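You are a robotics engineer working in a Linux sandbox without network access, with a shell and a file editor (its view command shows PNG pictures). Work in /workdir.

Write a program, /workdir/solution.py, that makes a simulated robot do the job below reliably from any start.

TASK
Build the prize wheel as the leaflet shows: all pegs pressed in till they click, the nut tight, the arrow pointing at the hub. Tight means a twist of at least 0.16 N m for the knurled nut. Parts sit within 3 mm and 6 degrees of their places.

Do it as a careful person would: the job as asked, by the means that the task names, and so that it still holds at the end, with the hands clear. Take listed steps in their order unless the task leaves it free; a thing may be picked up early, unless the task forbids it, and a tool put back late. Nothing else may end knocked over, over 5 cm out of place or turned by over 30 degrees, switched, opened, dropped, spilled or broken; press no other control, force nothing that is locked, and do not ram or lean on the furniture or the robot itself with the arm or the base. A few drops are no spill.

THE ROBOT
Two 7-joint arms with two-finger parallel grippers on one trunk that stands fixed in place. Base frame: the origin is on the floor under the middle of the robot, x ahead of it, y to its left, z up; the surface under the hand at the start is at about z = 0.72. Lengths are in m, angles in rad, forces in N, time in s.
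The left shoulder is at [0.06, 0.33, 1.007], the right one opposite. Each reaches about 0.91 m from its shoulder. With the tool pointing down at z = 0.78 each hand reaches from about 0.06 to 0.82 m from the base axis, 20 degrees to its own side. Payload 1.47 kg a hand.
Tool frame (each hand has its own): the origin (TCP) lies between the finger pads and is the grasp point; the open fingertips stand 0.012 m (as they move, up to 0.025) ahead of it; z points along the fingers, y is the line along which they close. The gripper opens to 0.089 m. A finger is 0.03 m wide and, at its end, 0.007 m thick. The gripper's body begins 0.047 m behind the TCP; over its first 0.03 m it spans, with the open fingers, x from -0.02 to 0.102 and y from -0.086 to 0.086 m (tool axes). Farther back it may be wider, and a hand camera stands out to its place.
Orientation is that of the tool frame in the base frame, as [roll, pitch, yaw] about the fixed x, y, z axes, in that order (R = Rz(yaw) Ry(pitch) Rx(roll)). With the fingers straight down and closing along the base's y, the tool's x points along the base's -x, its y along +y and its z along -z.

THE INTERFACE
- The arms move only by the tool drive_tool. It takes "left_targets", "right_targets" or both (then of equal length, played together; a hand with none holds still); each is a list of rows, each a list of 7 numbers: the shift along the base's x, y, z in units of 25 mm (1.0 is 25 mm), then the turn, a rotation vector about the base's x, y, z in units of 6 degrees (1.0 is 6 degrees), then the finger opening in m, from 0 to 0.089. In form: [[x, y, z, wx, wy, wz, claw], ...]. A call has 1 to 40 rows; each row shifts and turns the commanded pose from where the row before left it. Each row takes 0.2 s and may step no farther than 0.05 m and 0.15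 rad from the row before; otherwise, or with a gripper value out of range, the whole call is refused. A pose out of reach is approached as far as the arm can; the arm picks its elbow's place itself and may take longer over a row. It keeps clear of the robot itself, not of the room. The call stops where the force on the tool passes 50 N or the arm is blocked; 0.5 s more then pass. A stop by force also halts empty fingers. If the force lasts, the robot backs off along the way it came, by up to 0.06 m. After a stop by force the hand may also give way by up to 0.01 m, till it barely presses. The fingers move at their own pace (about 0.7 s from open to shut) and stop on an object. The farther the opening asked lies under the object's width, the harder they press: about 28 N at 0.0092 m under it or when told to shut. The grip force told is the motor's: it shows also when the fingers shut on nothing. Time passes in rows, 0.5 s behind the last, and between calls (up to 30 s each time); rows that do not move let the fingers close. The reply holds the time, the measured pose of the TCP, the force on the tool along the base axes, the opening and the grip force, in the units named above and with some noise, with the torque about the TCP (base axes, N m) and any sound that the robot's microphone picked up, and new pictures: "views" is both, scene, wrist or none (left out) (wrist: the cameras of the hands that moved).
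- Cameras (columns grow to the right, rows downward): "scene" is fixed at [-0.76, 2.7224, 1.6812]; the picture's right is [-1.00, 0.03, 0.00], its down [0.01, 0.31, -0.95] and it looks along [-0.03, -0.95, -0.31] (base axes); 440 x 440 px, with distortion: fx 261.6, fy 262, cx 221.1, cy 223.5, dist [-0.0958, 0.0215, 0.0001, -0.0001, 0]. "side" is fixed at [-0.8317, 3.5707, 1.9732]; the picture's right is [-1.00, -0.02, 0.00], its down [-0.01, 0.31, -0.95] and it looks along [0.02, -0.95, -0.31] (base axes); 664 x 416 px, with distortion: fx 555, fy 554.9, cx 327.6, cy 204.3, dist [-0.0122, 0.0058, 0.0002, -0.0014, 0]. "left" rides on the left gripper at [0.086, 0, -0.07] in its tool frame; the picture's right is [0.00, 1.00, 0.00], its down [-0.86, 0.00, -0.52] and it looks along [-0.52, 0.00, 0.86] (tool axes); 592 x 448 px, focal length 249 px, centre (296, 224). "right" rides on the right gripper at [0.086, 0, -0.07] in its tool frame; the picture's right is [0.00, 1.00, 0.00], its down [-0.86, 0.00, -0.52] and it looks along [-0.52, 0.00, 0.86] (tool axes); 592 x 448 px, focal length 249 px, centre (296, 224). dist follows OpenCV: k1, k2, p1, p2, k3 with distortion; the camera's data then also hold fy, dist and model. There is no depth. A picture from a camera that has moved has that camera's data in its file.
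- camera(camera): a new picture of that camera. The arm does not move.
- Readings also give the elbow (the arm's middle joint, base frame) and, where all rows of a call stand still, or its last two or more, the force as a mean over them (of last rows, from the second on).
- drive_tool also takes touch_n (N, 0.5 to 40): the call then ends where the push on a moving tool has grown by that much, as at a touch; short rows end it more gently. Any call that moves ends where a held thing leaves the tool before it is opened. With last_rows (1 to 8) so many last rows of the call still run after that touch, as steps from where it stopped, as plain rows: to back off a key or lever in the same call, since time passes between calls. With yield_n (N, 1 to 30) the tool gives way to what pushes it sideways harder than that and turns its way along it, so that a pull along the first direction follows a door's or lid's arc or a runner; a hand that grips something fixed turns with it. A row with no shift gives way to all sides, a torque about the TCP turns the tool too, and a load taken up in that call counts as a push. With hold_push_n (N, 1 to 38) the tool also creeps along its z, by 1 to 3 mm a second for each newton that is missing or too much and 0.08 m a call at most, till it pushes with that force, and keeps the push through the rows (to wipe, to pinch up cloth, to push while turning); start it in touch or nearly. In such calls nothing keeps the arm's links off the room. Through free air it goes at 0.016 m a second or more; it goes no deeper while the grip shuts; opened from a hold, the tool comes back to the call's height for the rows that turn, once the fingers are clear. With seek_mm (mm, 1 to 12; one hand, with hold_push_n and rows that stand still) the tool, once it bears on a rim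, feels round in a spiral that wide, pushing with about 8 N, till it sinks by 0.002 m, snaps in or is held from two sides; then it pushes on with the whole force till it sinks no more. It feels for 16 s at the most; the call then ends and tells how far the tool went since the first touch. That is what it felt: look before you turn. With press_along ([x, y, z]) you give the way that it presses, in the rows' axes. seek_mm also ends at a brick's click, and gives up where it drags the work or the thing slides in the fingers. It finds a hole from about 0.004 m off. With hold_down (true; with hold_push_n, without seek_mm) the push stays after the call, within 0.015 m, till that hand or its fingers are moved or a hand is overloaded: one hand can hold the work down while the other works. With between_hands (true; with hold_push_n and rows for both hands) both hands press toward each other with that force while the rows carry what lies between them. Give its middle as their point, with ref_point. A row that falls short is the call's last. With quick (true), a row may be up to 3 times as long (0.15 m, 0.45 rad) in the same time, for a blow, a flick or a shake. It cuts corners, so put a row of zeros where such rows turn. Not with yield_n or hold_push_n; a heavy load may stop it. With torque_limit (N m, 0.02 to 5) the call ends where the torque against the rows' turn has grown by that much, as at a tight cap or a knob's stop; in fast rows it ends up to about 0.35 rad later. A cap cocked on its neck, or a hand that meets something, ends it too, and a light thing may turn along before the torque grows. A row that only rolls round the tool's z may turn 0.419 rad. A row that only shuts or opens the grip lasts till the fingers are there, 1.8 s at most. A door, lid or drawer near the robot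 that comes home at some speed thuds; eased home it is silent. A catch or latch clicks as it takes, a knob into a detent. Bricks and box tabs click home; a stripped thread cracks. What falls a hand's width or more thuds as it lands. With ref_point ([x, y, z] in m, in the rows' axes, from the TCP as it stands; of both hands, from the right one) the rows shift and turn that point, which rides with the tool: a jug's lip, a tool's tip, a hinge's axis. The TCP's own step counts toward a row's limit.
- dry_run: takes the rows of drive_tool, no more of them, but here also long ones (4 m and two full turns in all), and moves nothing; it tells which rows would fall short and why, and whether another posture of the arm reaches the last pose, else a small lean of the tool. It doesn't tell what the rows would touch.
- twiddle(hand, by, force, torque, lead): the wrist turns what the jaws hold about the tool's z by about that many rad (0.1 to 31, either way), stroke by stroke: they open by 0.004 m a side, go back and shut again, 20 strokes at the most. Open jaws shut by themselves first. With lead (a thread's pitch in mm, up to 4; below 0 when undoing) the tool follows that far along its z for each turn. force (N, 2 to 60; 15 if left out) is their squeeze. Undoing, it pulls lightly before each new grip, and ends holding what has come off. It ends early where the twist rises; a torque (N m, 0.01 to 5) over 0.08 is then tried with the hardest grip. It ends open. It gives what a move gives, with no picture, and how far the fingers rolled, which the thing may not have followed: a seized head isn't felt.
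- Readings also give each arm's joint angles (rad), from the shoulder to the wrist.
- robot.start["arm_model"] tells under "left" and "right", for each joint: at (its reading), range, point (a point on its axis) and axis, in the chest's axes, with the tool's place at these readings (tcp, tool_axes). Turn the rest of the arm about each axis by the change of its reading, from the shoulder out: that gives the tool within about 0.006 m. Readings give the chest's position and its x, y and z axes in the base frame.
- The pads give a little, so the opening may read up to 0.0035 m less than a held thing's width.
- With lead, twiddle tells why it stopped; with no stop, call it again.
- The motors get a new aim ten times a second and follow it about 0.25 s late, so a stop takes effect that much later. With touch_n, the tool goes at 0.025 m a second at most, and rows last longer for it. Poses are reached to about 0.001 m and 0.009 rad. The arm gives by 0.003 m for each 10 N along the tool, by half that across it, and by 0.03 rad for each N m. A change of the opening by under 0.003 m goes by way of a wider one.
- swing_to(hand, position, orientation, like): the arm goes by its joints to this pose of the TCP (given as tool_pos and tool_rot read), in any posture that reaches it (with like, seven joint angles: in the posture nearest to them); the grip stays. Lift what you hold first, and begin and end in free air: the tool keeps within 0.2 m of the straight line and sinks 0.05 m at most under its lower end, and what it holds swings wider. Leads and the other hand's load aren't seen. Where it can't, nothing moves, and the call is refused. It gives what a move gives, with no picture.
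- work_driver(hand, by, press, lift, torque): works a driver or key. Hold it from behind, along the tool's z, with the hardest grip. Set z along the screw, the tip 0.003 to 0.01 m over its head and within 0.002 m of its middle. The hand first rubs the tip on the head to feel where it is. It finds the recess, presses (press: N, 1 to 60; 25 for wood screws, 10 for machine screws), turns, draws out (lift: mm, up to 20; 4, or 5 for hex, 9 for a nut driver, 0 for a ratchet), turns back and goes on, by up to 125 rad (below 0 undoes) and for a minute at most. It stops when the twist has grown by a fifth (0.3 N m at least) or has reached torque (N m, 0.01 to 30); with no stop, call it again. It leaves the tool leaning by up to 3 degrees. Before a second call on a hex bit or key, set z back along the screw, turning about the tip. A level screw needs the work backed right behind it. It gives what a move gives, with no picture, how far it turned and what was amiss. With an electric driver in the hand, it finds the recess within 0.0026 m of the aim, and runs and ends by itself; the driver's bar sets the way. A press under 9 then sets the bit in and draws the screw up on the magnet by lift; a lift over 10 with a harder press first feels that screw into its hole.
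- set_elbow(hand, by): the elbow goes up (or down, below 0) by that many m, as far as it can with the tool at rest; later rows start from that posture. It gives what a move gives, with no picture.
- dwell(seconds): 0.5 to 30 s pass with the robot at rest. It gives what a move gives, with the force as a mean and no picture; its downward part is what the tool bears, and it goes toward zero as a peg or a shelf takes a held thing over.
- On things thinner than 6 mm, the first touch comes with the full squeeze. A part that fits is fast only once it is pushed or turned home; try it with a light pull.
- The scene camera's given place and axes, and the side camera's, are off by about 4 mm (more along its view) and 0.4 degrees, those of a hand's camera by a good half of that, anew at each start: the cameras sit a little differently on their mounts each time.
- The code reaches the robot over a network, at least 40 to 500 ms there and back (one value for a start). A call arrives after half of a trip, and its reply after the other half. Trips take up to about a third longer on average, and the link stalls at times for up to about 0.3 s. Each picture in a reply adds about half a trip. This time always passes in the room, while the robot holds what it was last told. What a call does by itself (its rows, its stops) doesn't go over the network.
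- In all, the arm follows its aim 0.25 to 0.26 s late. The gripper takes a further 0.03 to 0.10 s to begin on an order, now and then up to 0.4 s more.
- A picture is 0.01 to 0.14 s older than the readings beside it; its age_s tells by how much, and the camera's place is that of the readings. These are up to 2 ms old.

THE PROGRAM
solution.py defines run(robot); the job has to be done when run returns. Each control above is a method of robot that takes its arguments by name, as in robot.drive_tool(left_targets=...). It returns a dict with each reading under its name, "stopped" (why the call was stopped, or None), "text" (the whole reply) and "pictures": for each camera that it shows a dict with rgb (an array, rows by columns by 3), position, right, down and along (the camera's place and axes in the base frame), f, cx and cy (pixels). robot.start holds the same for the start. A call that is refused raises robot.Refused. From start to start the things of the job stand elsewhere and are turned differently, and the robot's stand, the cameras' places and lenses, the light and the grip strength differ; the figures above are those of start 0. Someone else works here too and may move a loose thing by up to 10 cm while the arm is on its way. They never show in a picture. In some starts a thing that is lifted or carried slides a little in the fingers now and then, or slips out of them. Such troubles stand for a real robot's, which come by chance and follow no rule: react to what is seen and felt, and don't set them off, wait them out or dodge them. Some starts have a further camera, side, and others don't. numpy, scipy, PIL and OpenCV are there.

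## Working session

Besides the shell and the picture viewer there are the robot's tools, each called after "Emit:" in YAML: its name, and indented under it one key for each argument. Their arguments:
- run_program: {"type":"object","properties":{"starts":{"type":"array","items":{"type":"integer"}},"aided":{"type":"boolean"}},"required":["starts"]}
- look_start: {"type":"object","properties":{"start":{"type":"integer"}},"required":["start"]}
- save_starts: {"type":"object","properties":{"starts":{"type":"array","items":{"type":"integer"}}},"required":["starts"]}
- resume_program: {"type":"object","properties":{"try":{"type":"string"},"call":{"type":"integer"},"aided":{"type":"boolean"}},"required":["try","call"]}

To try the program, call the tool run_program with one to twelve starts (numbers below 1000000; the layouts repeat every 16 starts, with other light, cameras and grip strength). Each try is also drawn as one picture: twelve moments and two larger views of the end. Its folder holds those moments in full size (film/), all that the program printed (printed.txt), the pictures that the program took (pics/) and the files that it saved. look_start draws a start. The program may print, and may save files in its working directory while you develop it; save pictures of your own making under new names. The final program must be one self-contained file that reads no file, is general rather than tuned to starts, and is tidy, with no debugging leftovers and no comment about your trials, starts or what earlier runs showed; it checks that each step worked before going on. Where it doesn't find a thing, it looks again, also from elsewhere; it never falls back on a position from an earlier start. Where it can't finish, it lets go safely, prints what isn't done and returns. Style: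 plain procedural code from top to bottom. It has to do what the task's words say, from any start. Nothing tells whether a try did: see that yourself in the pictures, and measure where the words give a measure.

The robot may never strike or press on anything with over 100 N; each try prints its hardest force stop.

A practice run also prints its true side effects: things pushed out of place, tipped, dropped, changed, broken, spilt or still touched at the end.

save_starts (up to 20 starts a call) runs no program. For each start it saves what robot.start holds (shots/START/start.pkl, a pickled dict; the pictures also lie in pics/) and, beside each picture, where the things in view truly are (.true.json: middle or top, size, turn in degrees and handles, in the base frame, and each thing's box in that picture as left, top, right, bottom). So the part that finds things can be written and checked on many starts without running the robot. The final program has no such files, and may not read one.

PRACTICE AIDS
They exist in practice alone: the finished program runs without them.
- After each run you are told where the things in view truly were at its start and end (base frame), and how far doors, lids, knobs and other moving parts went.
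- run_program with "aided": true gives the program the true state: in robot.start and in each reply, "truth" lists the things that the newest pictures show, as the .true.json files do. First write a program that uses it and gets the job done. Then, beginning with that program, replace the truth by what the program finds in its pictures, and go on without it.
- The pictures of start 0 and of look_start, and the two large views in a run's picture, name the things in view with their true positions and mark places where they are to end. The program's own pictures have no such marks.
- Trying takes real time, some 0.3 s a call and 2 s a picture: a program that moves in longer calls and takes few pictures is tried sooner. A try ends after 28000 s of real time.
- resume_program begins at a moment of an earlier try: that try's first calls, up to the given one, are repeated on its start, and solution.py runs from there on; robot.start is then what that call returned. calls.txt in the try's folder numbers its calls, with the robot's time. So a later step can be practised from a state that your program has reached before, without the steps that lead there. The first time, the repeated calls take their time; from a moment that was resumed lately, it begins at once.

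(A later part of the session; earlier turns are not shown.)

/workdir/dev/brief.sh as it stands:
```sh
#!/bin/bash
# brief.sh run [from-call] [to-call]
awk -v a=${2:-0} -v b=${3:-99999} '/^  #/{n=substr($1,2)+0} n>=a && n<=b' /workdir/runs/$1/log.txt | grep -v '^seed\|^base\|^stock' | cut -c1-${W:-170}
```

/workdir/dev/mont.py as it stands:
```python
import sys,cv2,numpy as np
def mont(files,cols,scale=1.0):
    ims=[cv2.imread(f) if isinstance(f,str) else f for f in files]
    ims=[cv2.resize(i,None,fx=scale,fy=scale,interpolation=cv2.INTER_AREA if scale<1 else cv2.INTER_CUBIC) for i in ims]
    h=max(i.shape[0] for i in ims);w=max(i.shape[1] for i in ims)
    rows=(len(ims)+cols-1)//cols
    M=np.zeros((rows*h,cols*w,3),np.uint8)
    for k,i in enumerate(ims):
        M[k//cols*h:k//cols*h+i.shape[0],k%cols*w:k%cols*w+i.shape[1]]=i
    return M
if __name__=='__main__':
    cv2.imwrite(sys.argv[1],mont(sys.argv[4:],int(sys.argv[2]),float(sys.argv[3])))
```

```bash
cd /workdir && cat src/f_job.py
```

```text
# ---------------------------------------------------------------- looking over the table

ROUGHLY_KNOWN = (0.02, 0.02, FIXED, FIXED, FIXED, 0.1)
CLOSELY_KNOWN = (0.002, 0.002, FIXED, FIXED, FIXED, 0.02)
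ZONES = [("right", -0.03, -0.2), ("left", -0.03, 0.2), (None, -0.08, 0), ("right", -0.05, -0.42), ("left", -0.05, 0.42),
         ("right", 0.06, -0.25), ("left", 0.06, 0.25), ("right", -0.14, -0.15), ("left", -0.14, 0.15)]


def locate_board():
    """Finds the base and the board under it roughly, in the first pictures or else from further places."""
    views = [make_view(job["reply"]["pictures"][hand], hand, tool_pose(hand), WIDE_OPEN) for hand in HANDS
             if hand in job["reply"].get("pictures", {})]
    pose = find_base(views) if views else None
    for hand in HANDS:
        step_to(hand, at_height(tool_pose(hand), 1.0), 0.04)
        swing(hand, at_height(parking_place(hand), 1.0))
    for hand, x, y in [(hand, x, y) for x in (0.5, 0.6) for y in (0.1, 0.3) for hand in HANDS]:
        if pose is None:
            swing(hand, frame((x, y * SIDE[hand], 1.08), about("z", -120 * SIDE[hand]) @ FINGERS_DOWN))
            views.append(look(hand))
            swing(hand, at_height(parking_place(hand), 1.0))
            pose = find_base(views)
    if pose is None:
        raise Setback("the base isn't to be seen")
    job.update(board=thing("board", pose), base=thing("base", pose))


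def view_zone(hand, x, y):
    """Four pictures from all round of this spot of the board."""
    centre = carry(job["board"]["pose"], (x, y, 0))
    hand = hand or min(HANDS, key=lambda name: length(centre - SHOULDERS[name]) - 0.1 * (name == job["hand"]))
    facing, heights, poses = np.degrees(bearing(hand, frame(centre))), obstacle_maps(None)[3], []
    for angle, pitch, out, up in ((130, -5, 0.17, 0.27), (45, 20, 0.08, 0.3), (-45, 20, 0.08, 0.3), (-130, -5, 0.17, 0.27)):
        heading = about("z", facing + angle)
        rotation = heading @ FINGERS_DOWN @ about("y", pitch)
        pose = frame(centre + heading @ (out, 0, up) - rotation @ LENS, rotation)
        choices = np.array([shifted(pose, about("z", facing) @ (back, 0, 0)) for back in (0, 0.04, -0.04, -0.08, -0.12)])
        usable = (strain(hand, choices) < NO_WAY) & (clearance(choices, np.vstack(gripper_points(0.08)), heights) > 0.02)
        poses += list(choices[usable][:1])
    if lean_and_heading(hand, tool_pose(hand), True)[1] < np.radians(facing):
        poses.reverse()
    views, job["gap"][hand] = [], WIDE_OPEN
    for pose in poses:
        travel(hand, pose, 0.015)
        views.append(look(hand))
    return views


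def missing():
    return [kind for kind, count in PART_COUNT.items() if len(parts_of(kind)) < count]


def stands(item):
    return tilt(item["pose"]) < 0.1


def take_stock(views):
    """Follows the base, forgets the loose parts that these views show to be gone, and finds the parts that are missing."""
    if not follow_base(views):
        pose = find_base(views)
        if pose is not None:
            place_base(pose)
            follow_base(views, ROUGHLY_KNOWN, (16, 12, 8, 5, 3, 2))
    for item in [item for item in job["parts"] if not item["fitted"]]:
        near = views_on(middle_of(item), views)
        if near and colour_match(item, near, everything())[1] > 1.2:
            fit([item], [ON_ITS_FACE if stands(item) else ANY_WAY], near, (4, 3, 2), everything())
            if likeness(item, near, everything()) < 0.5:
                lose(item)
    for kind in missing():
        job["parts"] += find_parts(kind, PART_COUNT[kind] - len(parts_of(kind)), views, everything())


def survey(views, zones):
    """Looks at one zone after the other until no part is missing."""
    for zone in zones:
        if views and not missing():
            break
        views = views + view_zone(*zone)
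        take_stock(views)
    job["just_surveyed"] = True
    note("stock", missing(), [(item["kind"], middle_of(item).round(4).tolist(), round(tilt(item["pose"])))
                              for item in job["parts"] if not item["fitted"]])


def first_survey():
    """Finds the board, the base and the parts, and with them how each hand's camera really sits."""
    views, large = view_zone(*ZONES[0]) + view_zone(*ZONES[1]), [job["board"], job["base"]]
    fit(large, [ROUGHLY_KNOWN] * 2, views, (16, 12, 12, 8), large)
    fit(large, [ROUGHLY_KNOWN] * 2, views, (6, 4, 3, 2, 2), large, HANDS)
    take_stock(views)
    standing = [item for item in job["parts"] if stands(item)]
    fit(large + standing, [CLOSELY_KNOWN] * 2 + [(0.002, 0.002, 0.001, FIXED, FIXED, 0.1)] * len(standing), views,
        (3, 2, 2, 2), everything(), HANDS)
    ground = ground_map(large)
    for item in standing:
        settle(item, views_on(middle_of(item), views), everything(), ground)
    note("rig", [(item["pose"][:3, 3].round(4), round(edge_match(item, views, everything())[0], 2)) for item in large],
         {hand: (job["mount"][hand] * 1000).round(1) for hand in HANDS})
    survey(views, ZONES[2:])


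def survey_again():
    """Looks round where something was last seen or lost, then farther off if need be."""
    x, y, _ = carry(inverse(job["board"]["pose"]), job["lost_at"])
    here = (None, np.clip(x, -0.12, 0.04), np.clip(y, -0.35, 0.35))
    survey([], [here] + sorted(ZONES, key=lambda zone: np.hypot(zone[1] - x, zone[2] - y)))


def place_base(pose):
    """Moves the base in the model, and with it all that is fitted."""
    change = pose @ inverse(job["base"]["pose"])
    for item in [job["base"]] + fitted(*PART_COUNT):
        item["pose"] = change @ item["pose"]


def follow_wheel(wheel, views, slack, reaches):
    """Reads anew where the fitted wheel is and how far it has spun, and takes its pegs and the base along."""
    seen, others = dict(wheel), [item for item in everything() if item["kind"] not in ("wheel", "peg")]
    turn_wheel_to_pattern(seen, views, 60)
    fit([seen], [(*slack[:5], 0.1)], views, reaches, others)
    score, amount = edge_match(seen, views, others)
    note("wheel", round(score, 2), round(amount), seen["pose"][:3, 3].round(4), np.degrees(rotvec(seen["pose"][:3, :3])[2]).round(1))
    if score > 0.3 and amount > 100:
        place_base(shifted(job["base"]["pose"], seen["pose"][:3, 3] - wheel["pose"][:3, 3]))
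        for item in fitted("peg") + [wheel]:
            item["pose"] = seen["pose"] @ inverse(wheel["pose"]) @ item["pose"]
    return score > 0.3 or amount < 100


def follow_base(views, slack=CLOSELY_KNOWN, reaches=(8, 5, 3, 2, 2)):
    """The base stands loose: reads anew where it is, and tells whether it is still about where it was."""
    for wheel in fitted("wheel"):
        if not follow_wheel(wheel, views, slack, reaches):
            return False
        slack = (FIXED,) * 5 + (slack[5],)
    base, others = dict(job["base"]), [job["board"]] + job["parts"]
    fit([base], [slack], views, reaches, others)
    score, amount = edge_match(base, views, others)
    note("base", round(score, 2), round(amount), base["pose"][:3, 3].round(4), np.degrees(rotvec(base["pose"][:3, :3])[2]).round(1))
    if score > 0.3 and amount > 30:
        wheel_poses = [item["pose"] for item in fitted("wheel", "peg")]
        place_base(base["pose"])
        for item, pose in zip(fitted("wheel", "peg"), wheel_poses):
            item["pose"] = pose
    return score > 0.3 or amount < 40 or bool(fitted("wheel"))


# ---------------------------------------------------------------- picking and placing

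# By kind: how far the part goes in from its first touch, how hard it is pushed home, and how far short it may be let go.
FITS = {"bush": (0.059, 5, 0.035), "wheel": (0.047, 5, 0.027), "nut": (0.0054, 3, 0.0025), "peg": (0.009, 22, 0.001),
        "post": (0.014, 10, 0.002), "arrow": (0.012, 10, 0.002)}
HOLDER_FIT = (0.006, 2, 0.003)
STIFFNESS = 2000.0
LEAFLET_HOLES = [(0, 1, 2, 3), (4, 5, 6, 7)]


def peg_seat(hole):
    return parts_of("wheel")[0]["pose"] @ frame((HOLES[hole] - (0, 0, 9)) / 1000)


def seat_of(kind, hole=None):
    """Where the part belongs. The nut's is where it rests on the first turn of the thread."""
    if kind == "peg":
        return peg_seat(hole)
    if kind == "arrow":
        post = parts_of("post")[0]["pose"]
        toward = min(ROUND[::6], key=lambda quarter: (post @ quarter)[:3, 0] @ job["base"]["pose"][:3, 0])
        return post @ frame((0, 0, 0.062)) @ toward
    x, z, heading = {"bush": (AXLE_X, 26, 0), "wheel": (AXLE_X, 32, -90), "nut": (AXLE_X, 80.6, 0), "post": (SOCKET_X, 20, 0)}[kind]
    return job["base"]["pose"] @ frame((x / 1000, 0, z / 1000), about("z", heading))


def top_of(item):
    return carry(item["pose"], item["shape"]["corners"])[:, 2].max()


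def check_scene(item, view):
    """From just above a part: makes sure that it and the others in sight are where they were, and refines its pose."""
    before, scene = middle_of(item), everything()
    slack = (0.003, 0.003, FIXED, FIXED, FIXED, 0.1) if stands(item) else (0.002, 0.002, 0.0002, 0.02, 0.02, 0.1)
    fit([item], [slack], [view], (6, 4, 3, 2), scene)
    score = likeness(item, [view], scene)
    note("hover", item["kind"], round(score, 2), ((middle_of(item) - before) * 1000).round(2))
    job["lost_at"], fresh, job["just_surveyed"] = before, job["just_surveyed"], False
    if score < (0.25 if fresh else 0.4):
        lose(item)
        raise Setback(f"the {item['kind']} isn't where it was")
    for other in job["parts"]:
        if not fresh and not other["fitted"] and other is not item and length(middle_of(other) - before) < 0.2:
            if colour_match(other, [view], scene)[1] > 0.7 and likeness(other, [view], scene) < 0.2:
                note("gone", other["kind"], middle_of(other).round(3), round(likeness(other, [view], scene), 2))
                lose(other)
                raise Setback(f"a {other['kind']} has been moved")


def pick(item, move):
    hand, width = move["hand"], move["width"]
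    grasp = item["pose"] @ move["grasp"]
    rise = top_of(item) - grasp[2, 3] + fingertip(width) + 0.025
    job["gap"][hand] = width + 2 * FINGER_ROOM
    travel(hand, shifted(grasp, UP * rise), 0.004)
    before = item["pose"]
    check_scene(item, look(hand))
    if item["kind"] not in ("post", "arrow", "wheel") and stands(item):
        item["pose"] = frame(item["pose"][:3, 3], before[:3, :3])
    grasp = item["pose"] @ move["grasp"]
    step_to(hand, shifted(grasp, UP * (rise - 0.018)))
    if step_to(hand, shifted(grasp, UP * 0.001), 0.004, touch_n=4):
        raise Setback(f"the fingers met something beside the {item['kind']}")
    true_up(hand, grasp, 0.0015)
    set_gap(hand, width - 0.012)
    grip = inverse(tool_pose(hand)) @ item["pose"]
    centre = carry(grip, carry(move["grasp"], UP * (fingertip(width) - 0.005)))
    job.update(held=item, grip=shifted(grip, (0, -centre[1], 0)), width=width)
    note("gripped", item["kind"], reading(hand, "finger_gap"), reading(hand, "finger_force"), (centre * 1000).round(1))
    check_hold(hand)
    if reading(hand, "finger_gap") > width + 0.004:
        let_go(hand)
        lose(item)
        raise Setback(f"the {item['kind']} sits askew in the fingers")


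def let_go(hand):
    """Opens the fingers a little and lifts them clear of the part."""
    item, job["held"] = job["held"], None
    set_gap(hand, max(job["width"], reading(hand, "finger_gap")) + 2 * FINGER_ROOM)
    now = tool_pose(hand)
    step_to(hand, at_height(now, top_of(item) + fingertip(job["width"]) + 0.03), 0.012)


def check_grip(view):
    """Reads from the picture how the part sits in the fingers now. Tells how far its end has shifted there."""
    item, tool = job["held"], view["tool"]
    before, best = item["pose"], None
    for slack, reaches in (((0.0004, 0.0004, 0.0003, 0.004, 0.01, 0.01), (4, 3, 2, 2)),
                           ((0.002, 0.0004, 0.004, 0.01, 0.15, 0.01), (16, 12, 8, 5, 3, 2, 2))):
        item["pose"] = before
        fit([item], [slack], [view], reaches, everything(), axes=tool[:3, :3])
        score = edge_match(item, [view], everything())[0]
        change = difference(inverse(tool) @ before, inverse(tool) @ item["pose"])
        note("in hand", item["kind"], round(score, 2), (change[:3] * 1000).round(2), np.degrees(change[3:]).round(1))
        if best is None or score > best[0] + 0.08:
            best = (score, item["pose"])
    item["pose"] = best[1]
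    job["grip"] = inverse(tool) @ item["pose"]
    return length(carry(item["pose"], item["shape"]["corners"]) - carry(before, item["shape"]["corners"])).max()


def sight_seat(kind, hole, view):
    """The part's seat as this close picture shows it, last by the edges right round it."""
    if not follow_base([view]):
        raise Setback("the base has been moved")
    owner = job["base"] if kind not in ("peg", "arrow") else parts_of("wheel" if kind == "peg" else "post")[0]
    if kind == "arrow":
        fit([owner], [(0.0004, 0.0004, FIXED, 0.02, 0.02, 0.03)], [view], (5, 4, 3, 2, 2), everything())
    seat = seat_of(kind, hole)
    near = excerpt(owner, seat[:3, 3], 0.025 if kind == "post" else 0.008)
    if kind != "arrow":
        fit([near], [(0.0004, 0.0004, FIXED, FIXED, FIXED, FIXED)], [view], (3, 2, 2), [item for item in job["parts"] if item is not owner])
    note("seat", seat[:3, 3].round(4), ((near["pose"] - owner["pose"])[:3, 3] * 1000).round(2), round(tilt(seat), 1))
    return shifted(seat, near["pose"][:3, 3] - owner["pose"][:3, 3])


def line_up(hand, goal):
    """Comes down to the goal in steps that average out the arm's scatter, and gives the force at rest there."""
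    for steps_left, share in ((2, 1), (1, 0.5), (1, 0.35)):
        change = difference(tool_pose(hand), goal)
        change *= np.r_[share, share, 1 / steps_left, np.full(3, share * (length(change[3:]) > 0.008))]
        count = int(length(change[3:]) / 0.1 + length(change[:3]) / 0.02) + 1
        drive(hand, [change / count] * count + [np.zeros(6)] * 2 * (share < 0.5))
    return reading(hand, "wrist_force")


def height_over(hand, goal):
    return tool_pose(hand)[2, 3] - goal[2, 3]


def find_mouth(hand, goal, way_in, rest, with_seek):
    """Lowers the part onto its seat, several times if it bears on the rim. Tells whether it has gone in."""
    for peck in range(3):
        lower(hand, height_over(hand, goal) - way_in + 0.006, 0.001)
        change = difference(tool_pose(hand), goal)
        note("peck", peck, "depth", round((way_in + change[2]) * 1000, 1), (change[:2] * 1000).round(1), (reading(hand, "wrist_force") - rest).round(1))
        if way_in + change[2] > 0.0022:
            return True
        if with_seek:
            drive(hand, [np.zeros(6)] * 3, hold_push_n=6, seek_mm=3, press_along=[0, 0, -1])
            change = difference(tool_pose(hand), goal)
            note("seek depth", round((way_in + change[2]) * 1000, 1), (change[:2] * 1000).round(1), (reading(hand, "wrist_force") - rest).round(1))
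            return way_in + change[2] > 0.0022
        drive(hand, [np.r_[0.005 * UP, 0, 0, 0], np.zeros(6), np.r_[0.6 * change[:2], 0, 0, 0, 0]])
    return False


def press_home(hand, goal, push, rest):
    """Pushes the part down in small steps until it clicks or bears this force, giving way to the side.

    Under load the arm strays away from its shoulder, so each loaded step leads a little toward it.
    """
    inward = unit((SHOULDERS[hand] - goal[:3, 3])[:2])
    for _ in range(30):
        change, force = difference(tool_pose(hand), goal), reading(hand, "wrist_force") - rest
        note("slide", round(-change[2] * 1000, 1), (change[:2] * 1000).round(1), np.degrees(change[3:]).round(1), force.round(1))
        if job["clicked"] or change[2] > 0.004 or force[2] > push:
            break
        aside = 0.00015 * np.sign(force[:2]) * (np.abs(force[:2]) - 0.7).clip(0, 5) + 0.0003 * inward * (force[2] > 2)
        drive(hand, [np.r_[aside + 0.15 * change[:2], -0.002, 0, 0, 0]])


def ease_off(hand, rest):
    """Takes the load off the arm, so that it doesn't spring when the fingers open."""
    for _ in range(4):
        force = reading(hand, "wrist_force") - rest
        if force[2] < 2.5 and length(force[:2]) < 2.5:
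            break
        drive(hand, [np.r_[force[:2] * 0.0002, max(force[2] - 1, 0) / STIFFNESS * 0.8, 0, 0, 0]])


def bring_over(hand, goal, way_in, most_lean):
    """Carries the held part over the goal. Gives the symmetry that it is to be placed in."""
    turned = plan_placing(hand, goal, most_lean)
    if turned is None:
        raise Setback(f"the {job['held']['kind']} can't be placed as it is held")
    travel(hand, shifted(turned @ inverse(job["grip"]), UP * (way_in + 0.014)), 0.003)
    return inverse(goal) @ turned


def insert(hand, find_seat, way_in, push, slack, most_lean):
    """Puts the held part into the seat that find_seat(view) gives."""
    item, seat = job["held"], find_seat(None)
    symmetry = bring_over(hand, seat, way_in, most_lean)
    for attempt in range(5):
        for _ in range(3):
            view = look(hand)
            shift, seat = check_grip(view), find_seat(view)
            if shift < 0.004:
                break
            symmetry = bring_over(hand, seat, way_in, most_lean and most_lean + 12)
        goal = seat @ symmetry @ inverse(job["grip"])
        rest, job["clicked"] = line_up(hand, shifted(goal, UP * (way_in + 0.0025))), False
        if find_mouth(hand, goal, way_in, rest, attempt % 2 == SEEK_FIRST):
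            if way_in > 0.02:
                lower(hand, height_over(hand, goal) + 0.001, 0.002)
            if way_in < 0.02 or height_over(hand, goal) > slack:
                press_home(hand, goal, push, rest)
        home = job["clicked"] or height_over(hand, goal) < slack
        ease_off(hand, rest)
        if home:
            item["pose"] = seat @ symmetry
            return
        lower(hand, height_over(hand, goal) - way_in - 0.014, 0.004, 12)
    raise Setback(f"the {item['kind']} won't go in")


def set_down(hand, goal):
    """Lowers the held part to the goal until it touches, and lets go."""
    symmetry = bring_over(hand, goal, 0, None)
    check_grip(look(hand))
    rest = line_up(hand, shifted(goal @ symmetry @ inverse(job["grip"]), UP * 0.003))
    lower(hand, 0.007, 0.001, 2)
    ease_off(hand, rest)
    let_go(hand)


def put_away(hand):
    """Sets the held part down on a free spot, as it is."""
    item, now = job["held"], tool_pose(hand)
    step_to(hand, shifted(now, 0.02 * UP), 0.01)
    foot = carry(item["pose"], item["shape"]["corners"])[:, 2].min()
    maps, now = obstacle_maps(item), tool_pose(hand)
    goals = np.array([frame(spot + UP * (now[2, 3] - foot + 0.012), about("z", angle) @ now[:3, :3])
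                      for spot in free_spots(maps, item["shape"]["radius"] + 0.004) for angle in range(0, 360, 30)] + [now])
    costs = strain(hand, goals) + crowding(goals, job["width"], maps) + turning(hand, goals)
    costs[-1] = NO_WAY - 1
    travel(hand, goals[costs.argmin()])
    lower(hand, 0.075, 0.002)
    let_go(hand)
    lose(item)


# ---------------------------------------------------------------- the job

NUT_PITCH, NUT_TORQUE = 0.00125, 0.25


def screw_nut(hand):
    """Runs the nut down in long, lightly gripped strokes, then tightens it to a measured twist."""
    nut, width = job["held"], job["width"]
    level, job["held"] = tool_pose(hand), None
    seat = seat_of("nut")
    lowest = level[2, 3] - 0.0072
    for stroke in range(14):
        now = tool_pose(hand)
        back = np.radians(130) + bearing(hand, now) - lean_and_heading(hand, now, True)[1]
        count = int(abs(back) / 0.41) + 1
        set_gap(hand, width + 0.009)
        drive(hand, [np.r_[0, 0, 0, UP * back / count]] * count, quick=True)
        true_up(hand, frame(level[:3, 3], turn(UP * (np.radians(130) + bearing(hand, now))) @ FINGERS_DOWN), 0.0012)
        set_gap(hand, width - 0.005)
        if reading(hand, "finger_gap") < width - 0.0035:
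            lose(nut)
            raise Setback("the nut isn't on the axle")
        sink = min(NUT_PITCH * 11 * 0.41 / (2 * np.pi), level[2, 3] - lowest)
        level = shifted(level, -UP * sink)
        stopped = drive(hand, [np.r_[-UP * sink / 11, -UP * 0.41]] * 11, quick=True, torque_limit=0.1)
        note("stroke", stroke, stopped)
        if stopped:
            break
    for _ in range(4):
        reply = ask("twiddle", hand=hand, by=6, lead=NUT_PITCH * 1000, torque=NUT_TORQUE)
        note("twiddle", reply["stopped"])
        if reply["stopped"]:
            break
    nut["pose"], job["held"] = shifted(seat, -0.0076 * UP), nut
    let_go(hand)
    if "rose to the torque" not in (reply["stopped"] or ""):
        lose(nut)
        raise Setback("the nut didn't come tight")


def sits(item, views):
    """Whether these views show the part in its seat."""
    follow_base(views)
    seen = dict(item)
    others = [other for other in everything() if other is not item]
    fit([seen], [(0.0005, 0.0005, 0.003, 0.02, 0.02, 0.1)], views, (8, 5, 3, 2), others)
    score, change = likeness(seen, views, others), difference(item["pose"], seen["pose"])
    note("fitted", item["kind"], round(score, 2), (change[:3] * 1000).round(1), np.degrees(change[3:]).round(1))
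    return score > 0.3 and length(change[:3]) < 0.003 and length(change[3:5]) < np.radians(5)


def check_fitted(item, hand):
    """Looks whether the part stayed in its seat when the fingers left it; in doubt, from all round."""
    item["fitted"] = True
    if not sits(item, [look(hand)]):
        x, y, _ = carry(inverse(job["board"]["pose"]), middle_of(item))
        if not sits(item, view_zone(hand, min(x, 0.0), y)):
            lose(item)
            raise Setback(f"the {item['kind']} isn't in its seat")


def next_step():
    """The kind of part that the leaflet asks for next, or None when all are fitted."""
    for kind in ("bush", "wheel", "nut", "peg", "post", "arrow"):
        if sum(item["fitted"] for item in parts_of(kind)) < PART_COUNT[kind]:
            return kind
    return None


def advance(kind):
    """One move of one part: into its seat, or to a resting place on the way there."""
    loose, hole = [item for item in parts_of(kind) if not item["fitted"]], None
    if not loose:
        raise Setback(f"no {kind} is to be seen")
    item = loose[0]
    if kind == "peg":
        empty = [k for k in range(8) if k not in [peg.get("hole") for peg in parts_of("peg")]]
        due = next(group for group in LEAFLET_HOLES if set(group) & set(empty))
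        item, hole = pair_peg_and_hole(empty, due)
    move = plan_move(item, seat_of(kind, hole))
    if move is None:
        lose(item)
        raise Setback(f"no way to grasp the {kind}")
    hand = move["hand"]
    pick(item, move)
    if move["depth"] is None:
        insert(hand, lambda view: sight_seat(kind, hole, view) if view else seat_of(kind, hole),
               *FITS[kind], MOST_LEAN[kind] + 2)
        if kind == "nut":
            screw_nut(hand)
        else:
            let_go(hand)
        check_fitted(item, hand)
        item["hole"], job["troubles"][kind] = hole, 0
        print(f"{kind} fitted")
        return
    if move["depth"]:
        insert(hand, lambda view: move["goal"], *HOLDER_FIT, None)
        let_go(hand)
    else:
        set_down(hand, move["goal"])
    item["pose"] = move["after"]


def build():
    locate_board()
    first_survey()
    for _ in range(70):
        kind = next_step()
        if kind is None or job["troubles"].get(kind, 0) > 7:
            return
        try:
            if job["unsure"]:
                if job["held"]:
                    put_away(job["hand"])
                survey_again()
                job["unsure"] = False
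            advance(kind)
        except (Setback, job["robot"].Refused) as setback:
            print(f"{kind}: {setback}")
            job["troubles"][kind], job["unsure"] = job["troubles"].get(kind, 0) + 1, True


def run(robot):
    job.clear()
    job.update(robot=robot, reply=robot.start, mount={hand: np.zeros(6) for hand in HANDS}, brown={}, parts=[], held=None,
               hand=None, gap={hand: WIDE_OPEN for hand in HANDS}, troubles={}, unsure=False, clicked=False,
               dice=np.random.default_rng(0))
    try:
        build()
        if job["held"]:
            put_away(job["hand"])
        park(job["hand"])
    except (Setback, robot.Refused) as setback:
        print(setback)
    left = [f"{count - sum(item['fitted'] for item in parts_of(kind))} {kind}" for kind, count in PART_COUNT.items()
            if sum(item["fitted"] for item in parts_of(kind)) < count]
    print("Not fitted: " + ", ".join(left) if left else "The prize wheel is built.")
```

```bash
cd /workdir && sed -n 283,335p src/c_find.py && sed -n 1,10p src/d_plan.py && cat dev/common.py dev/ed.py && ls runs runs/012* && df -h /workdir | tail -1
```

```text
    spots[:, 2] = cv2.morphologyEx(ground, cv2.MORPH_OPEN, np.ones((35, 35)))[cells(spots)]
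    for heights in {"peg": [(0.006,), (0.015, 0.028)], "post": [(0.009,), (0.025, 0.05)]}.get(kind, [(0.007,)]):
        votes = [colour_vote(kind, spots + UP * height, views) for height in heights]
        vote = np.mean([share * ramp(count, 1.2, 2.2) for share, count in votes], 0).reshape(len(rows), -1)
        core = cv2.GaussianBlur(vote, (0, 0), 1.5 if kind == "peg" else 2.5)
        rank = (core - 0.9 * cv2.GaussianBlur(vote, (0, 0), 12)).ravel() * usual
        seeds.append(spots[core.ravel() > 0.4] + UP * np.mean(heights))
        ranks.append(rank[core.ravel() > 0.4].clip(0.01))
    return np.vstack(seeds), np.concatenate(ranks)


def outside_of(item, points):
    """About how far these points lie outside the part."""
    local = carry(inverse(item["pose"]), points)
    return np.min([(local @ body["planes"][:, :3].T + body["planes"][:, 3]).max(1) for body in item["shape"]["solids"]], 0)


def overlaps(item, scene):
    inner = carry(item["pose"], INNER[item["kind"]])
    return any((outside_of(other, inner) < 0).mean() > 0.2 for other in scene if other["kind"] not in LARGE)


def find_parts(kind, wanted, views, scene):
    """Up to so many parts of this kind that the views show and that aren't in the scene yet."""
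    if kind == "wheel":
        return find_wheel(views, scene)
    ground, found, doubtful = ground_map(scene), [], []
    seeds, ranks = seeds_for(kind, views, ground)
    for item in scene:
        if item["kind"] not in LARGE:
            ranks[outside_of(item, seeds) < 0.005] = 0
    for _ in range(20 + 2 * wanted):
        if len(found) == wanted or not ranks.any():
            break
        seed = seeds[ranks.argmax()]
        ranks[length(seeds - seed) < 0.01] = 0
        near = views_on(seed, views)
        poses = likely_poses(kind, seed, near, ground, 10 if kind == "arrow" else 6)
        score, item = best_fit(kind, poses, near, scene + found, ground)
        note("seed", kind, seed.round(3), round(score, 2), middle_of(item).round(4), round(tilt(item["pose"])))
        if score > 0.62 and not overlaps(item, scene + found):
            found.append(item)
            ranks[outside_of(item, seeds) < 0.006] = 0
        elif score > 0.48:
            doubtful.append((score, item))
    for _, item in sorted(doubtful, key=lambda outcome: -outcome[0]):
        if len(found) < wanted and not overlaps(item, scene + found):
            found.append(item)
    return found


def note(*words):
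    pass


# ---------------------------------------------------------------- choosing hand and grasp

SHOULDERS = {hand: np.array([0.06, 0.33 * SIDE[hand], 1.007]) for hand in HANDS}
UPPER_ARM, FOREARM, ELBOW_SET, WRIST_SET, WRIST_TO_TCP = 0.2976, 0.3512, 0.2225, 0.076, 0.247
FINGER_ROOM = 0.006
COST_OF_A_MOVE = 4.0
NO_WAY = 1000.0

import sys,glob,pickle,json,time,numpy as np,cv2
sys.path.insert(0,'/workdir/dev')
from mont import mont
np.set_printoptions(precision=4,suppress=True,linewidth=170)
for _f in sorted(glob.glob('/workdir/src/*.py')): exec(compile(open(_f).read(),_f,'exec'),globals())
def load(run):
    return pickle.load(open(f'/workdir/runs/{run}/pics.pkl','rb'))
SURV=[f'008_start{s}' for s in(4,5,7,11,12,18,38,42)]
def views_of(pics):
    return [dict(make_view(P,P['hand'],frame(*P['tool']),P['gap']),name=P['name'],rgb=P['rgb'],truth=P.get('truth')) for P in pics]
def reset(): job.clear(); job['mount']={h:np.zeros(6) for h in HANDS}
def draw(view,things,z=3,crop=None,scene=None):
    im=cv2.resize(np.clip(view['image'],0,255).astype(np.uint8)[:,:,::-1] if 'rgb' not in view else view['rgb'][:,:,::-1],None,fx=z,fy=z,interpolation=cv2.INTER_CUBIC)
    C=camera_of(view)
    for t in things:
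        o=outline(t,view,C,things if scene is None else scene)
        for u in o['pixels']: cv2.circle(im,tuple(((u+.5)*z*8-4).round().astype(int)),5,(0,255,0),-1,cv2.LINE_8,3)
    if crop is not None:
        c=(project(view,C,np.array([crop[0]],float))[0][0]+.5)*z; r=int(crop[1]*z)
        im=cv2.getRectSubPix(im,(2*r,2*r),(float(c[0]),float(c[1])))
    return im
KIND={'arrow pointer':'arrow','brass bush':'bush','knurled nut':'nut','numbered wheel':'wheel','pointer post':'post','wheel peg':'peg'}
def truths(views):
    return list({(t['name'],tuple(t['centre'])):t for v in views for t in v['truth'] or []}.values())
def from_truth(t):
    k=KIND.get(t['name'])
    if not k: return None
    R=about('z',t['yaw']-90 if k=='arrow' else t['yaw'] if k=='wheel' else 0)
    it=thing(k,frame((0,0,0),R)); it['pose'][:3,3]=np.array(t['centre'])-R@it['shape']['middle']; it['tilt']=t['tilt']; return it
def silhouette(it,v):
    m=np.zeros(v['image'].shape[:2],np.uint8); C=camera_of(v)
    for b in it['shape']['solids']:
        px,loc=project(v,C,carry(it['pose'],b['corners']))
        if loc[:,2].min()<0.02: continue
        cv2.fillConvexPoly(m,cv2.convexHull((px*8).round().astype(np.int32)),1,cv2.LINE_8,3)
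    return m
def records(run):
    out=[]
    with open(f'/workdir/runs/{run}/record.pkl','rb') as f:
        while True:
            try: out.append(pickle.load(f))
            except (EOFError,pickle.UnpicklingError): return out
def unslim(r):
    return r if not isinstance(r,dict) else dict(r,pictures={k:dict(p,rgb=cv2.imdecode(p['rgb'],1)) for k,p in r['pictures'].items()})
def rec_views(run,wanted=None):
    """{call number: view}"""
    V={}; n=-1; last=None
    if "mount" not in job: reset()
    for name,a,r in records(run):
        if not isinstance(r,dict): continue
        n+=1
        if name!='camera': last=r; continue
        if wanted is None or n in wanted:
            h=a['camera']; P=unslim(r)['pictures'][h]
            V[n]=dict(make_view(P,h,frame(last[h+'_tool_pos'],Rotation.from_euler('xyz',last[h+'_tool_rot']).as_matrix()),last[h+'_finger_gap']),rgb=P['rgb'],truth=r.get('truth'),name=n)
    return V
def load_state(run,n):
    reset(); job.update(pickle.load(open(f'/workdir/runs/{run}/state{n}.pkl','rb')))
    for i in everything(): i['shape']=SHAPES[i['kind']]
_load_state=load_state
def load_state(run,n):
    _load_state(run,n)
    for i in everything():
        u,_,vt=np.linalg.svd(i['pose'][:3,:3]); i['pose'][:3,:3]=u@vt
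def edit(p,*pairs):
    p='/workdir/src/'+p if '/' not in p else p
    s=open(p).read()
    for a,b in pairs:
        assert a in s,(p,a)
        s=s.replace(a,b)
    open(p,'w').write(s)
def redef(p,name,text):
    """replace top-level def"""
    import ast
    p='/workdir/src/'+p; s=open(p).read(); L=s.split('\n')
    n=next(n for n in ast.parse(s).body if getattr(n,'name','')==name)
    a=min([n.lineno]+[d.lineno for d in n.decorator_list])-1
    if text: L[a:n.end_lineno]=text.strip('\n').split('\n')
    else: del L[a:n.end_lineno+2]
    open(p,'w').write('\n'.join(L))
runs:
002_start0
003_start0
004_start0
005_start0
006_start0
007_start0
008_start11
008_start12
008_start18
008_start38
008_start4
008_start42
008_start5
008_start7
009_start1
009_start3
009_start6
009_start9
010_start1
011_start1
012_start1
012_start3
012_start6
012_start9

runs/012_start1:
calls.txt
film
film.png
log.txt
pics
printed.txt
record.pkl
solution.py
state146.pkl
state156.pkl
state21.pkl
state220.pkl
state245.pkl
state272.pkl
state294.pkl
state365.pkl
state392.pkl
state415.pkl
state434.pkl
state63.pkl
state81.pkl

runs/012_start3:
calls.txt
film
film.png
log.txt
pics
printed.txt
record.pkl
solution.py
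state104.pkl
state172.pkl
state188.pkl
state21.pkl
state222.pkl
state238.pkl
state251.pkl
state324.pkl
state348.pkl
state67.pkl

runs/012_start6:
calls.txt
film
film.png
log.txt
pics
printed.txt
record.pkl
solution.py
state107.pkl
state118.pkl
state196.pkl
state21.pkl
state233.pkl
state244.pkl
state67.pkl

runs/012_start9:
calls.txt
film
film.png
log.txt
pics
printed.txt
record.pkl
solution.py
state144.pkl
state177.pkl
state197.pkl
state21.pkl
state230.pkl
state256.pkl
state273.pkl
state289.pkl
state357.pkl
state66.pkl
state82.pkl
/dev/vda        252G  2.0G   80G   3% /
```

```bash
cd /workdir && grep -n '=====\|PRINT' runs/012_start9/log.txt | cut -c1-120; W=200 dev/brief.sh 012_start9 144 197
```

```text
60:===== bush call 21 cpu 23
142:PRINT bush fitted
143:===== wheel call 66 cpu 24
171:PRINT wheel fitted
172:===== nut call 82 cpu 24
259:PRINT nut fitted
260:===== peg call 144 cpu 25
320:PRINT peg fitted
321:===== peg call 177 cpu 27
358:PRINT peg fitted
359:===== peg call 197 cpu 29
420:PRINT peg fitted
421:===== peg call 230 cpu 31
468:PRINT peg fitted
469:===== peg call 256 cpu 32
502:PRINT peg fitted
503:===== peg call 273 cpu 34
535:PRINT peg fitted
536:===== peg call 289 cpu 35
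646:PRINT peg: the peg isn't in its seat
664:===== peg call 357 cpu 41
748:PRINT peg: the peg isn't in its seat
893:PRINT 09, in height_map
  #144 camera r pic 16
fitted nut 0.61 [-0.  -0.2 -1.3] [ 0.4 -0.5 -0.5]
PRINT nut fitted
===== peg call 144 cpu 25
plan peg right cost 0.16 to seat 0 lean 0 pitch 0
  #145 259.3 drive r 8 {'quick': True} [ 0.6309 -0.1949  0.8182] [-179.9    0.    48.2] F [-0.2, 0.2, -0.4] g 0.0244 0.2 
  #146 camera r pic 17
hover peg 0.87 [ 0.16 -0.16  0.  ]
  #147 260.6 drive r 1  [ 0.6336 -0.1938  0.8018] [-179.9    0.    48.2] F [-0.3, 0.0, 0.1] g 0.0244 0.1 
  #148 262.9 drive r 8 {'touch_n': 4} [ 0.6338 -0.1937  0.7718] [-179.9    0.    47.8] F [0.8, -0.3, -0.1] g 0.0244 0.0 
  #149 263.9 drive r 1  [ 0.6325 -0.194   0.771 ] [179.7   0.1  48.1] F [0.3, 0.2, -0.6] g 0.0244 0.1 
  #150 265.0 drive r 1  [ 0.6324 -0.1939  0.771 ] [179.8   0.1  48. ] F [-0.3, -0.9, 0.0] g 0.0127 27.8 
gripped peg 0.0127 27.8 [-0.1  0.8 20. ]
  #151 267.9 drive r 10  [ 0.5649 -0.0387  0.8306] [179.7   0.1  45.3] F [-0.6, -0.1, 0.3] g 0.0127 27.7 
  #152 268.8 drive r 1  [ 0.5651 -0.0353  0.8252] [179.7   0.1  44.8] F [0.2, -0.1, -0.3] g 0.0127 27.7 
  #153 camera r pic 18
      truth: HELD peg [ 0.565 -0.036  0.805] T1 y-34.0 err[ 0.1  0.5 -0.2]
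in hand peg 0.74 [-0.27  0.23 -0.16] [-0. -0. -0.]
in hand peg 0.76 [-0.13  0.28 -0.62] [-0.1 -0.6  0. ]
wheel [0.5647 0.0402 0.764 ] -89.3 0.58
seat [ 0.5656 -0.0358  0.765 ] [-0.09  0.05  0.  ] 0.0
  #154 270.2 drive r 1  [ 0.5665 -0.0346  0.82  ] [-179.8    0.    45.8] F [-0.4, -0.3, -0.2] g 0.0127 27.7 
  #155 271.1 drive r 1  [ 0.5663 -0.036   0.8147] [-179.8    0.    45.8] F [-0.7, 0.2, 0.9] g 0.0127 27.4 
  #156 272.5 drive r 3  [ 0.5656 -0.035   0.8148] [-179.9    0.    45.8] F [0.2, -0.2, -0.5] g 0.0127 28.3 
  #157 274.8 drive r 8 {'touch_n': 2.5} [ 0.5637 -0.0348  0.8093] [-179.8    0.1   45.8] F [-0.3, 0.0, 0.3] g 0.0127 27.6 {'stopped': "stopped in row 8 (right hand): the force on the tool changed by a
peck 0 depth 3.5 [ 1.9 -0.5] [-0.5  0.2  0.8]
slide 5.5 [ 1.9 -0.5] [-0.3 -0.3 -0.1] [-0.5  0.2  0.8]
  #158 275.7 drive r 1  [ 0.5642 -0.0348  0.8089] [-179.9    0.    45.8] F [-0.5, -0.9, 2.9] g 0.0127 27.6 
slide 5.1 [ 1.4 -0.5] [-0.3 -0.1 -0.1] [-0.7 -0.7  3.4]
  #159 276.6 drive r 1  [ 0.5645 -0.0348  0.8084] [-180.     0.    45.7] F [0.0, -1.7, 4.0] g 0.0127 28.1 
slide 4.6 [ 1.1 -0.5] [-0.2 -0.1 -0. ] [-0.2 -1.5  4.5]
  #160 277.6 drive r 1  [ 0.5652 -0.0346  0.8072] [179.9  -0.1  45.7] F [-0.1, -0.9, 6.3] g 0.0127 28.0 
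slide 3.4 [ 0.4 -0.7] [-0.2  0.1 -0. ] [-0.3 -0.7  6.8]
  #161 278.6 drive r 1  [ 0.5651 -0.0347  0.8068] [179.9  -0.3  45.7] F [0.7, -0.8, 6.6] g 0.0127 28.0 
slide 3.0 [ 0.5 -0.6] [-0.4  0.3  0. ] [ 0.5 -0.6  7.1]
  #162 279.5 drive r 1  [ 0.5652 -0.0351  0.8058] [179.9  -0.3  45.7] F [0.3, -1.1, 10.2] g 0.0127 27.3 
slide 2.0 [ 0.4 -0.2] [-0.4  0.3  0. ] [ 0.1 -0.9 10.7]
  #163 280.4 drive r 1  [ 0.5653 -0.0351  0.8028] [-180.    -0.3   45.8] F [-0.2, -1.9, 7.0] g 0.0127 27.9 {'heard': 'snap'}
slide -1.0 [ 0.3 -0.2] [-0.4  0.1 -0.1] [-0.4 -1.7  7.5]
  #164 281.3 drive r 1  [ 0.5649 -0.0351  0.8028] [-179.9   -0.3   45.8] F [0.7, 0.8, 3.6] g 0.0127 27.6 
  #165 282.2 drive r 1  [ 0.5648 -0.0351  0.8028] [-179.9   -0.2   45.8] F [0.2, 0.4, 3.3] g 0.0127 27.7 
  #166 283.1 drive r 1  [ 0.5635 -0.035   0.8031] [-179.8    0.    45.8] F [0.2, 0.6, 1.0] g 0.0127 27.7 
  #167 284.3 drive r 1  [ 0.5633 -0.0354  0.8027] [-179.8    0.    45.8] F [-0.8, -0.3, -0.1] g 0.0251 0.0 
  #168 286.0 drive r 5  [ 0.563  -0.0376  0.8569] [-179.8    0.    45.8] F [0.6, -0.1, 0.1] g 0.0251 0.2 
  #169 camera r pic 19
      truth: peg [ 0.563 -0.035  0.784] T2 y-32.0 err[ 2.6 -0.8 -0.4]
fitted peg 0.22 [-0.5  0.4  1.8] [-0.1 -0.1 -0.3]
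  #170 288.9 drive r 8 {'quick': True} [ 0.4924 -0.009   0.9394] [179.6   5.1 160. ] F [0.3, -0.6, 0.2] g 0.0883 0.1 
  #171 camera r pic 20
      truth: peg [ 0.563 -0.035  0.784] T2 y-32.0 err[ 3.6 -1.  -0.4]
  #172 291.7 drive r 8 {'quick': True} [ 0.5743 -0.0133  0.9357] [-179.7  -20.    74.9] F [0.1, -0.4, 0.1] g 0.0883 0.1 
  #173 camera r pic 21
      truth: peg [ 0.563 -0.035  0.784] T2 y-32.0 err[ 3.6 -1.  -0.4]
  #174 294.4 drive r 8 {'quick': True} [ 0.5888 -0.0412  0.9377] [179.9 -20.5 -14.7] F [-0.8, -0.2, -0.3] g 0.0883 0.0 
  #175 camera r pic 22
      truth: peg [ 0.563 -0.035  0.784] T2 y-32.0 err[ 3.6 -1.  -0.4]
  #176 297.1 drive r 8 {'quick': True} [ 0.5539 -0.1122  0.9411] [ 180.     5.3 -100. ] F [-0.8, -0.8, -0.2] g 0.0883 0.1 
  #177 camera r pic 23
      truth: peg [ 0.563 -0.035  0.784] T2 y-32.0 err[ 3.6 -1.  -0.4]
fitted peg 0.57 [-1.3  0.4  0.4] [-0.3 -0.3 -0.9]
PRINT peg fitted
===== peg call 177 cpu 27
plan peg right cost 0.16 to seat 0 lean 0 pitch 0
  #178 300.2 drive r 3 {'quick': True} [ 0.5829 -0.1689  0.8149] [179.9   0.1 -76.3] F [-1.2, -0.3, 0.5] g 0.0244 0.1 
  #179 301.1 drive r 1  [ 0.5861 -0.1699  0.8197] [179.9   0.2 -76.4] F [0.1, -0.5, -0.4] g 0.0244 0.1 
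  #180 camera r pic 24
      truth: peg [ 0.563 -0.035  0.784] T2 y-32.0 err[ 3.4 -0.8 -0.4]
hover peg 0.96 [-0.24 -0.37  0.  ]
  #181 302.4 drive r 1  [ 0.5865 -0.169   0.8014] [-179.7   -0.3  -76.9] F [0.3, 0.7, -0.2] g 0.0244 0.1 
  #182 304.8 drive r 8 {'touch_n': 4} [ 0.5862 -0.1704  0.7744] [179.9   0.  -76.5] F [-0.4, -0.2, 0.7] g 0.0244 0.0 
  #183 305.7 drive r 1  [ 0.5861 -0.1703  0.7717] [-180.     0.   -76.5] F [-0.1, 0.0, 1.4] g 0.0244 0.0 
  #184 306.9 drive r 1  [ 0.586  -0.1704  0.7706] [179.9   0.  -76.5] F [-0.7, -0.4, 0.2] g 0.0127 27.5 
gripped peg 0.0127 27.5 [-0.7  0.2 19.3]
  #185 309.7 drive r 10  [ 0.6183 -0.0122  0.8274] [-179.9   -0.1  -74. ] F [0.0, -0.7, 0.4] g 0.0127 27.8 
  #186 camera r pic 25
      truth: HELD peg [ 0.618 -0.012  0.807] T0 y-87.0 err[0.1 0.5 0.7]; peg [ 0.563 -0.035  0.784] T2 y-32.0 err[ 3.4 -0.8 -0.4]
in hand peg 0.58 [ 0.17 -0.28  0.12] [ 0.  -0.1 -0. ]
in hand peg 0.7 [-0.06 -0.4   0.54] [-0.  -0.7 -0. ]
wheel [0.5646 0.0411 0.764 ] -90.5 0.65
seat [ 0.6179 -0.0131  0.765 ] [-0.09 -0.08 -0.  ] 0.0
  #187 311.1 drive r 1  [ 0.6185 -0.0142  0.8222] [179.7  -0.3 -75.6] F [0.0, -0.4, -0.1] g 0.0127 28.1 
  #188 312.0 drive r 1  [ 0.6186 -0.0136  0.8142] [179.8  -0.7 -75.5] F [-0.1, 0.4, 0.2] g 0.0127 28.3 
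  #189 313.3 drive r 3  [ 0.619  -0.0133  0.8163] [179.8  -0.7 -75.6] F [0.0, -0.3, 0.1] g 0.0127 28.0 
  #190 315.7 drive r 10 {'touch_n': 2.5} [ 0.619  -0.0148  0.811 ] [179.8  -0.7 -75.6] F [1.2, 0.0, 1.1] g 0.0127 28.1 {'stopped': "stopped in row 8 (right hand): the force on the tool changed by as m
peck 0 depth 1.8 [-1.5  1.2] [1.2 0.3 1. ]
  #191 333.0 drive r 3 {'hold_push_n': 6, 'seek_mm': 3, 'press_along': [0, 0, -1]} [ 0.619  -0.013   0.8032] [180.   -0.6 -76.6] F [0.6, 0.3, 6.0] g 0.0127 27.5 {'the right tool went since the first t
seek depth 9.6 [-1.5 -0.6] [0.6 0.6 5.9]
slide -0.6 [-1.5 -0.6] [-0.1 -0.   1.1] [0.6 0.6 5.9]
  #192 333.9 drive r 1  [ 0.6189 -0.0133  0.8026] [-179.5   -0.5  -75.6] F [-0.6, -0.7, 6.9] g 0.0127 27.9 {'heard': 'snap'}
slide -1.2 [-1.4 -0.3] [-0.3  0.5  0.1] [-0.6 -0.4  6.8]
  #193 334.9 drive r 1  [ 0.6177 -0.0142  0.8025] [-179.6   -0.5  -75.7] F [0.4, 0.5, 4.3] g 0.0127 28.0 
  #194 335.8 drive r 1  [ 0.6175 -0.0144  0.8026] [-179.7   -0.6  -75.7] F [1.1, -0.3, 2.4] g 0.0127 28.5 
  #195 336.9 drive r 1  [ 0.6162 -0.0143  0.8005] [179.8  -0.8 -75.7] F [0.5, 0.1, -0.6] g 0.0247 0.0 
  #196 338.6 drive r 5  [ 0.6176 -0.0157  0.8567] [179.9  -0.8 -75.7] F [0.7, -0.5, 0.4] g 0.0247 0.0 
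  #197 camera r pic 26
fitted peg 0.91 [-0.2 -0.1 -1.2] [ 0.1 -0.2 -0.6]
PRINT peg fitted
===== peg call 197 cpu 29
plan peg right cost 0.16 to seat 0 lean 0 pitch 0
```

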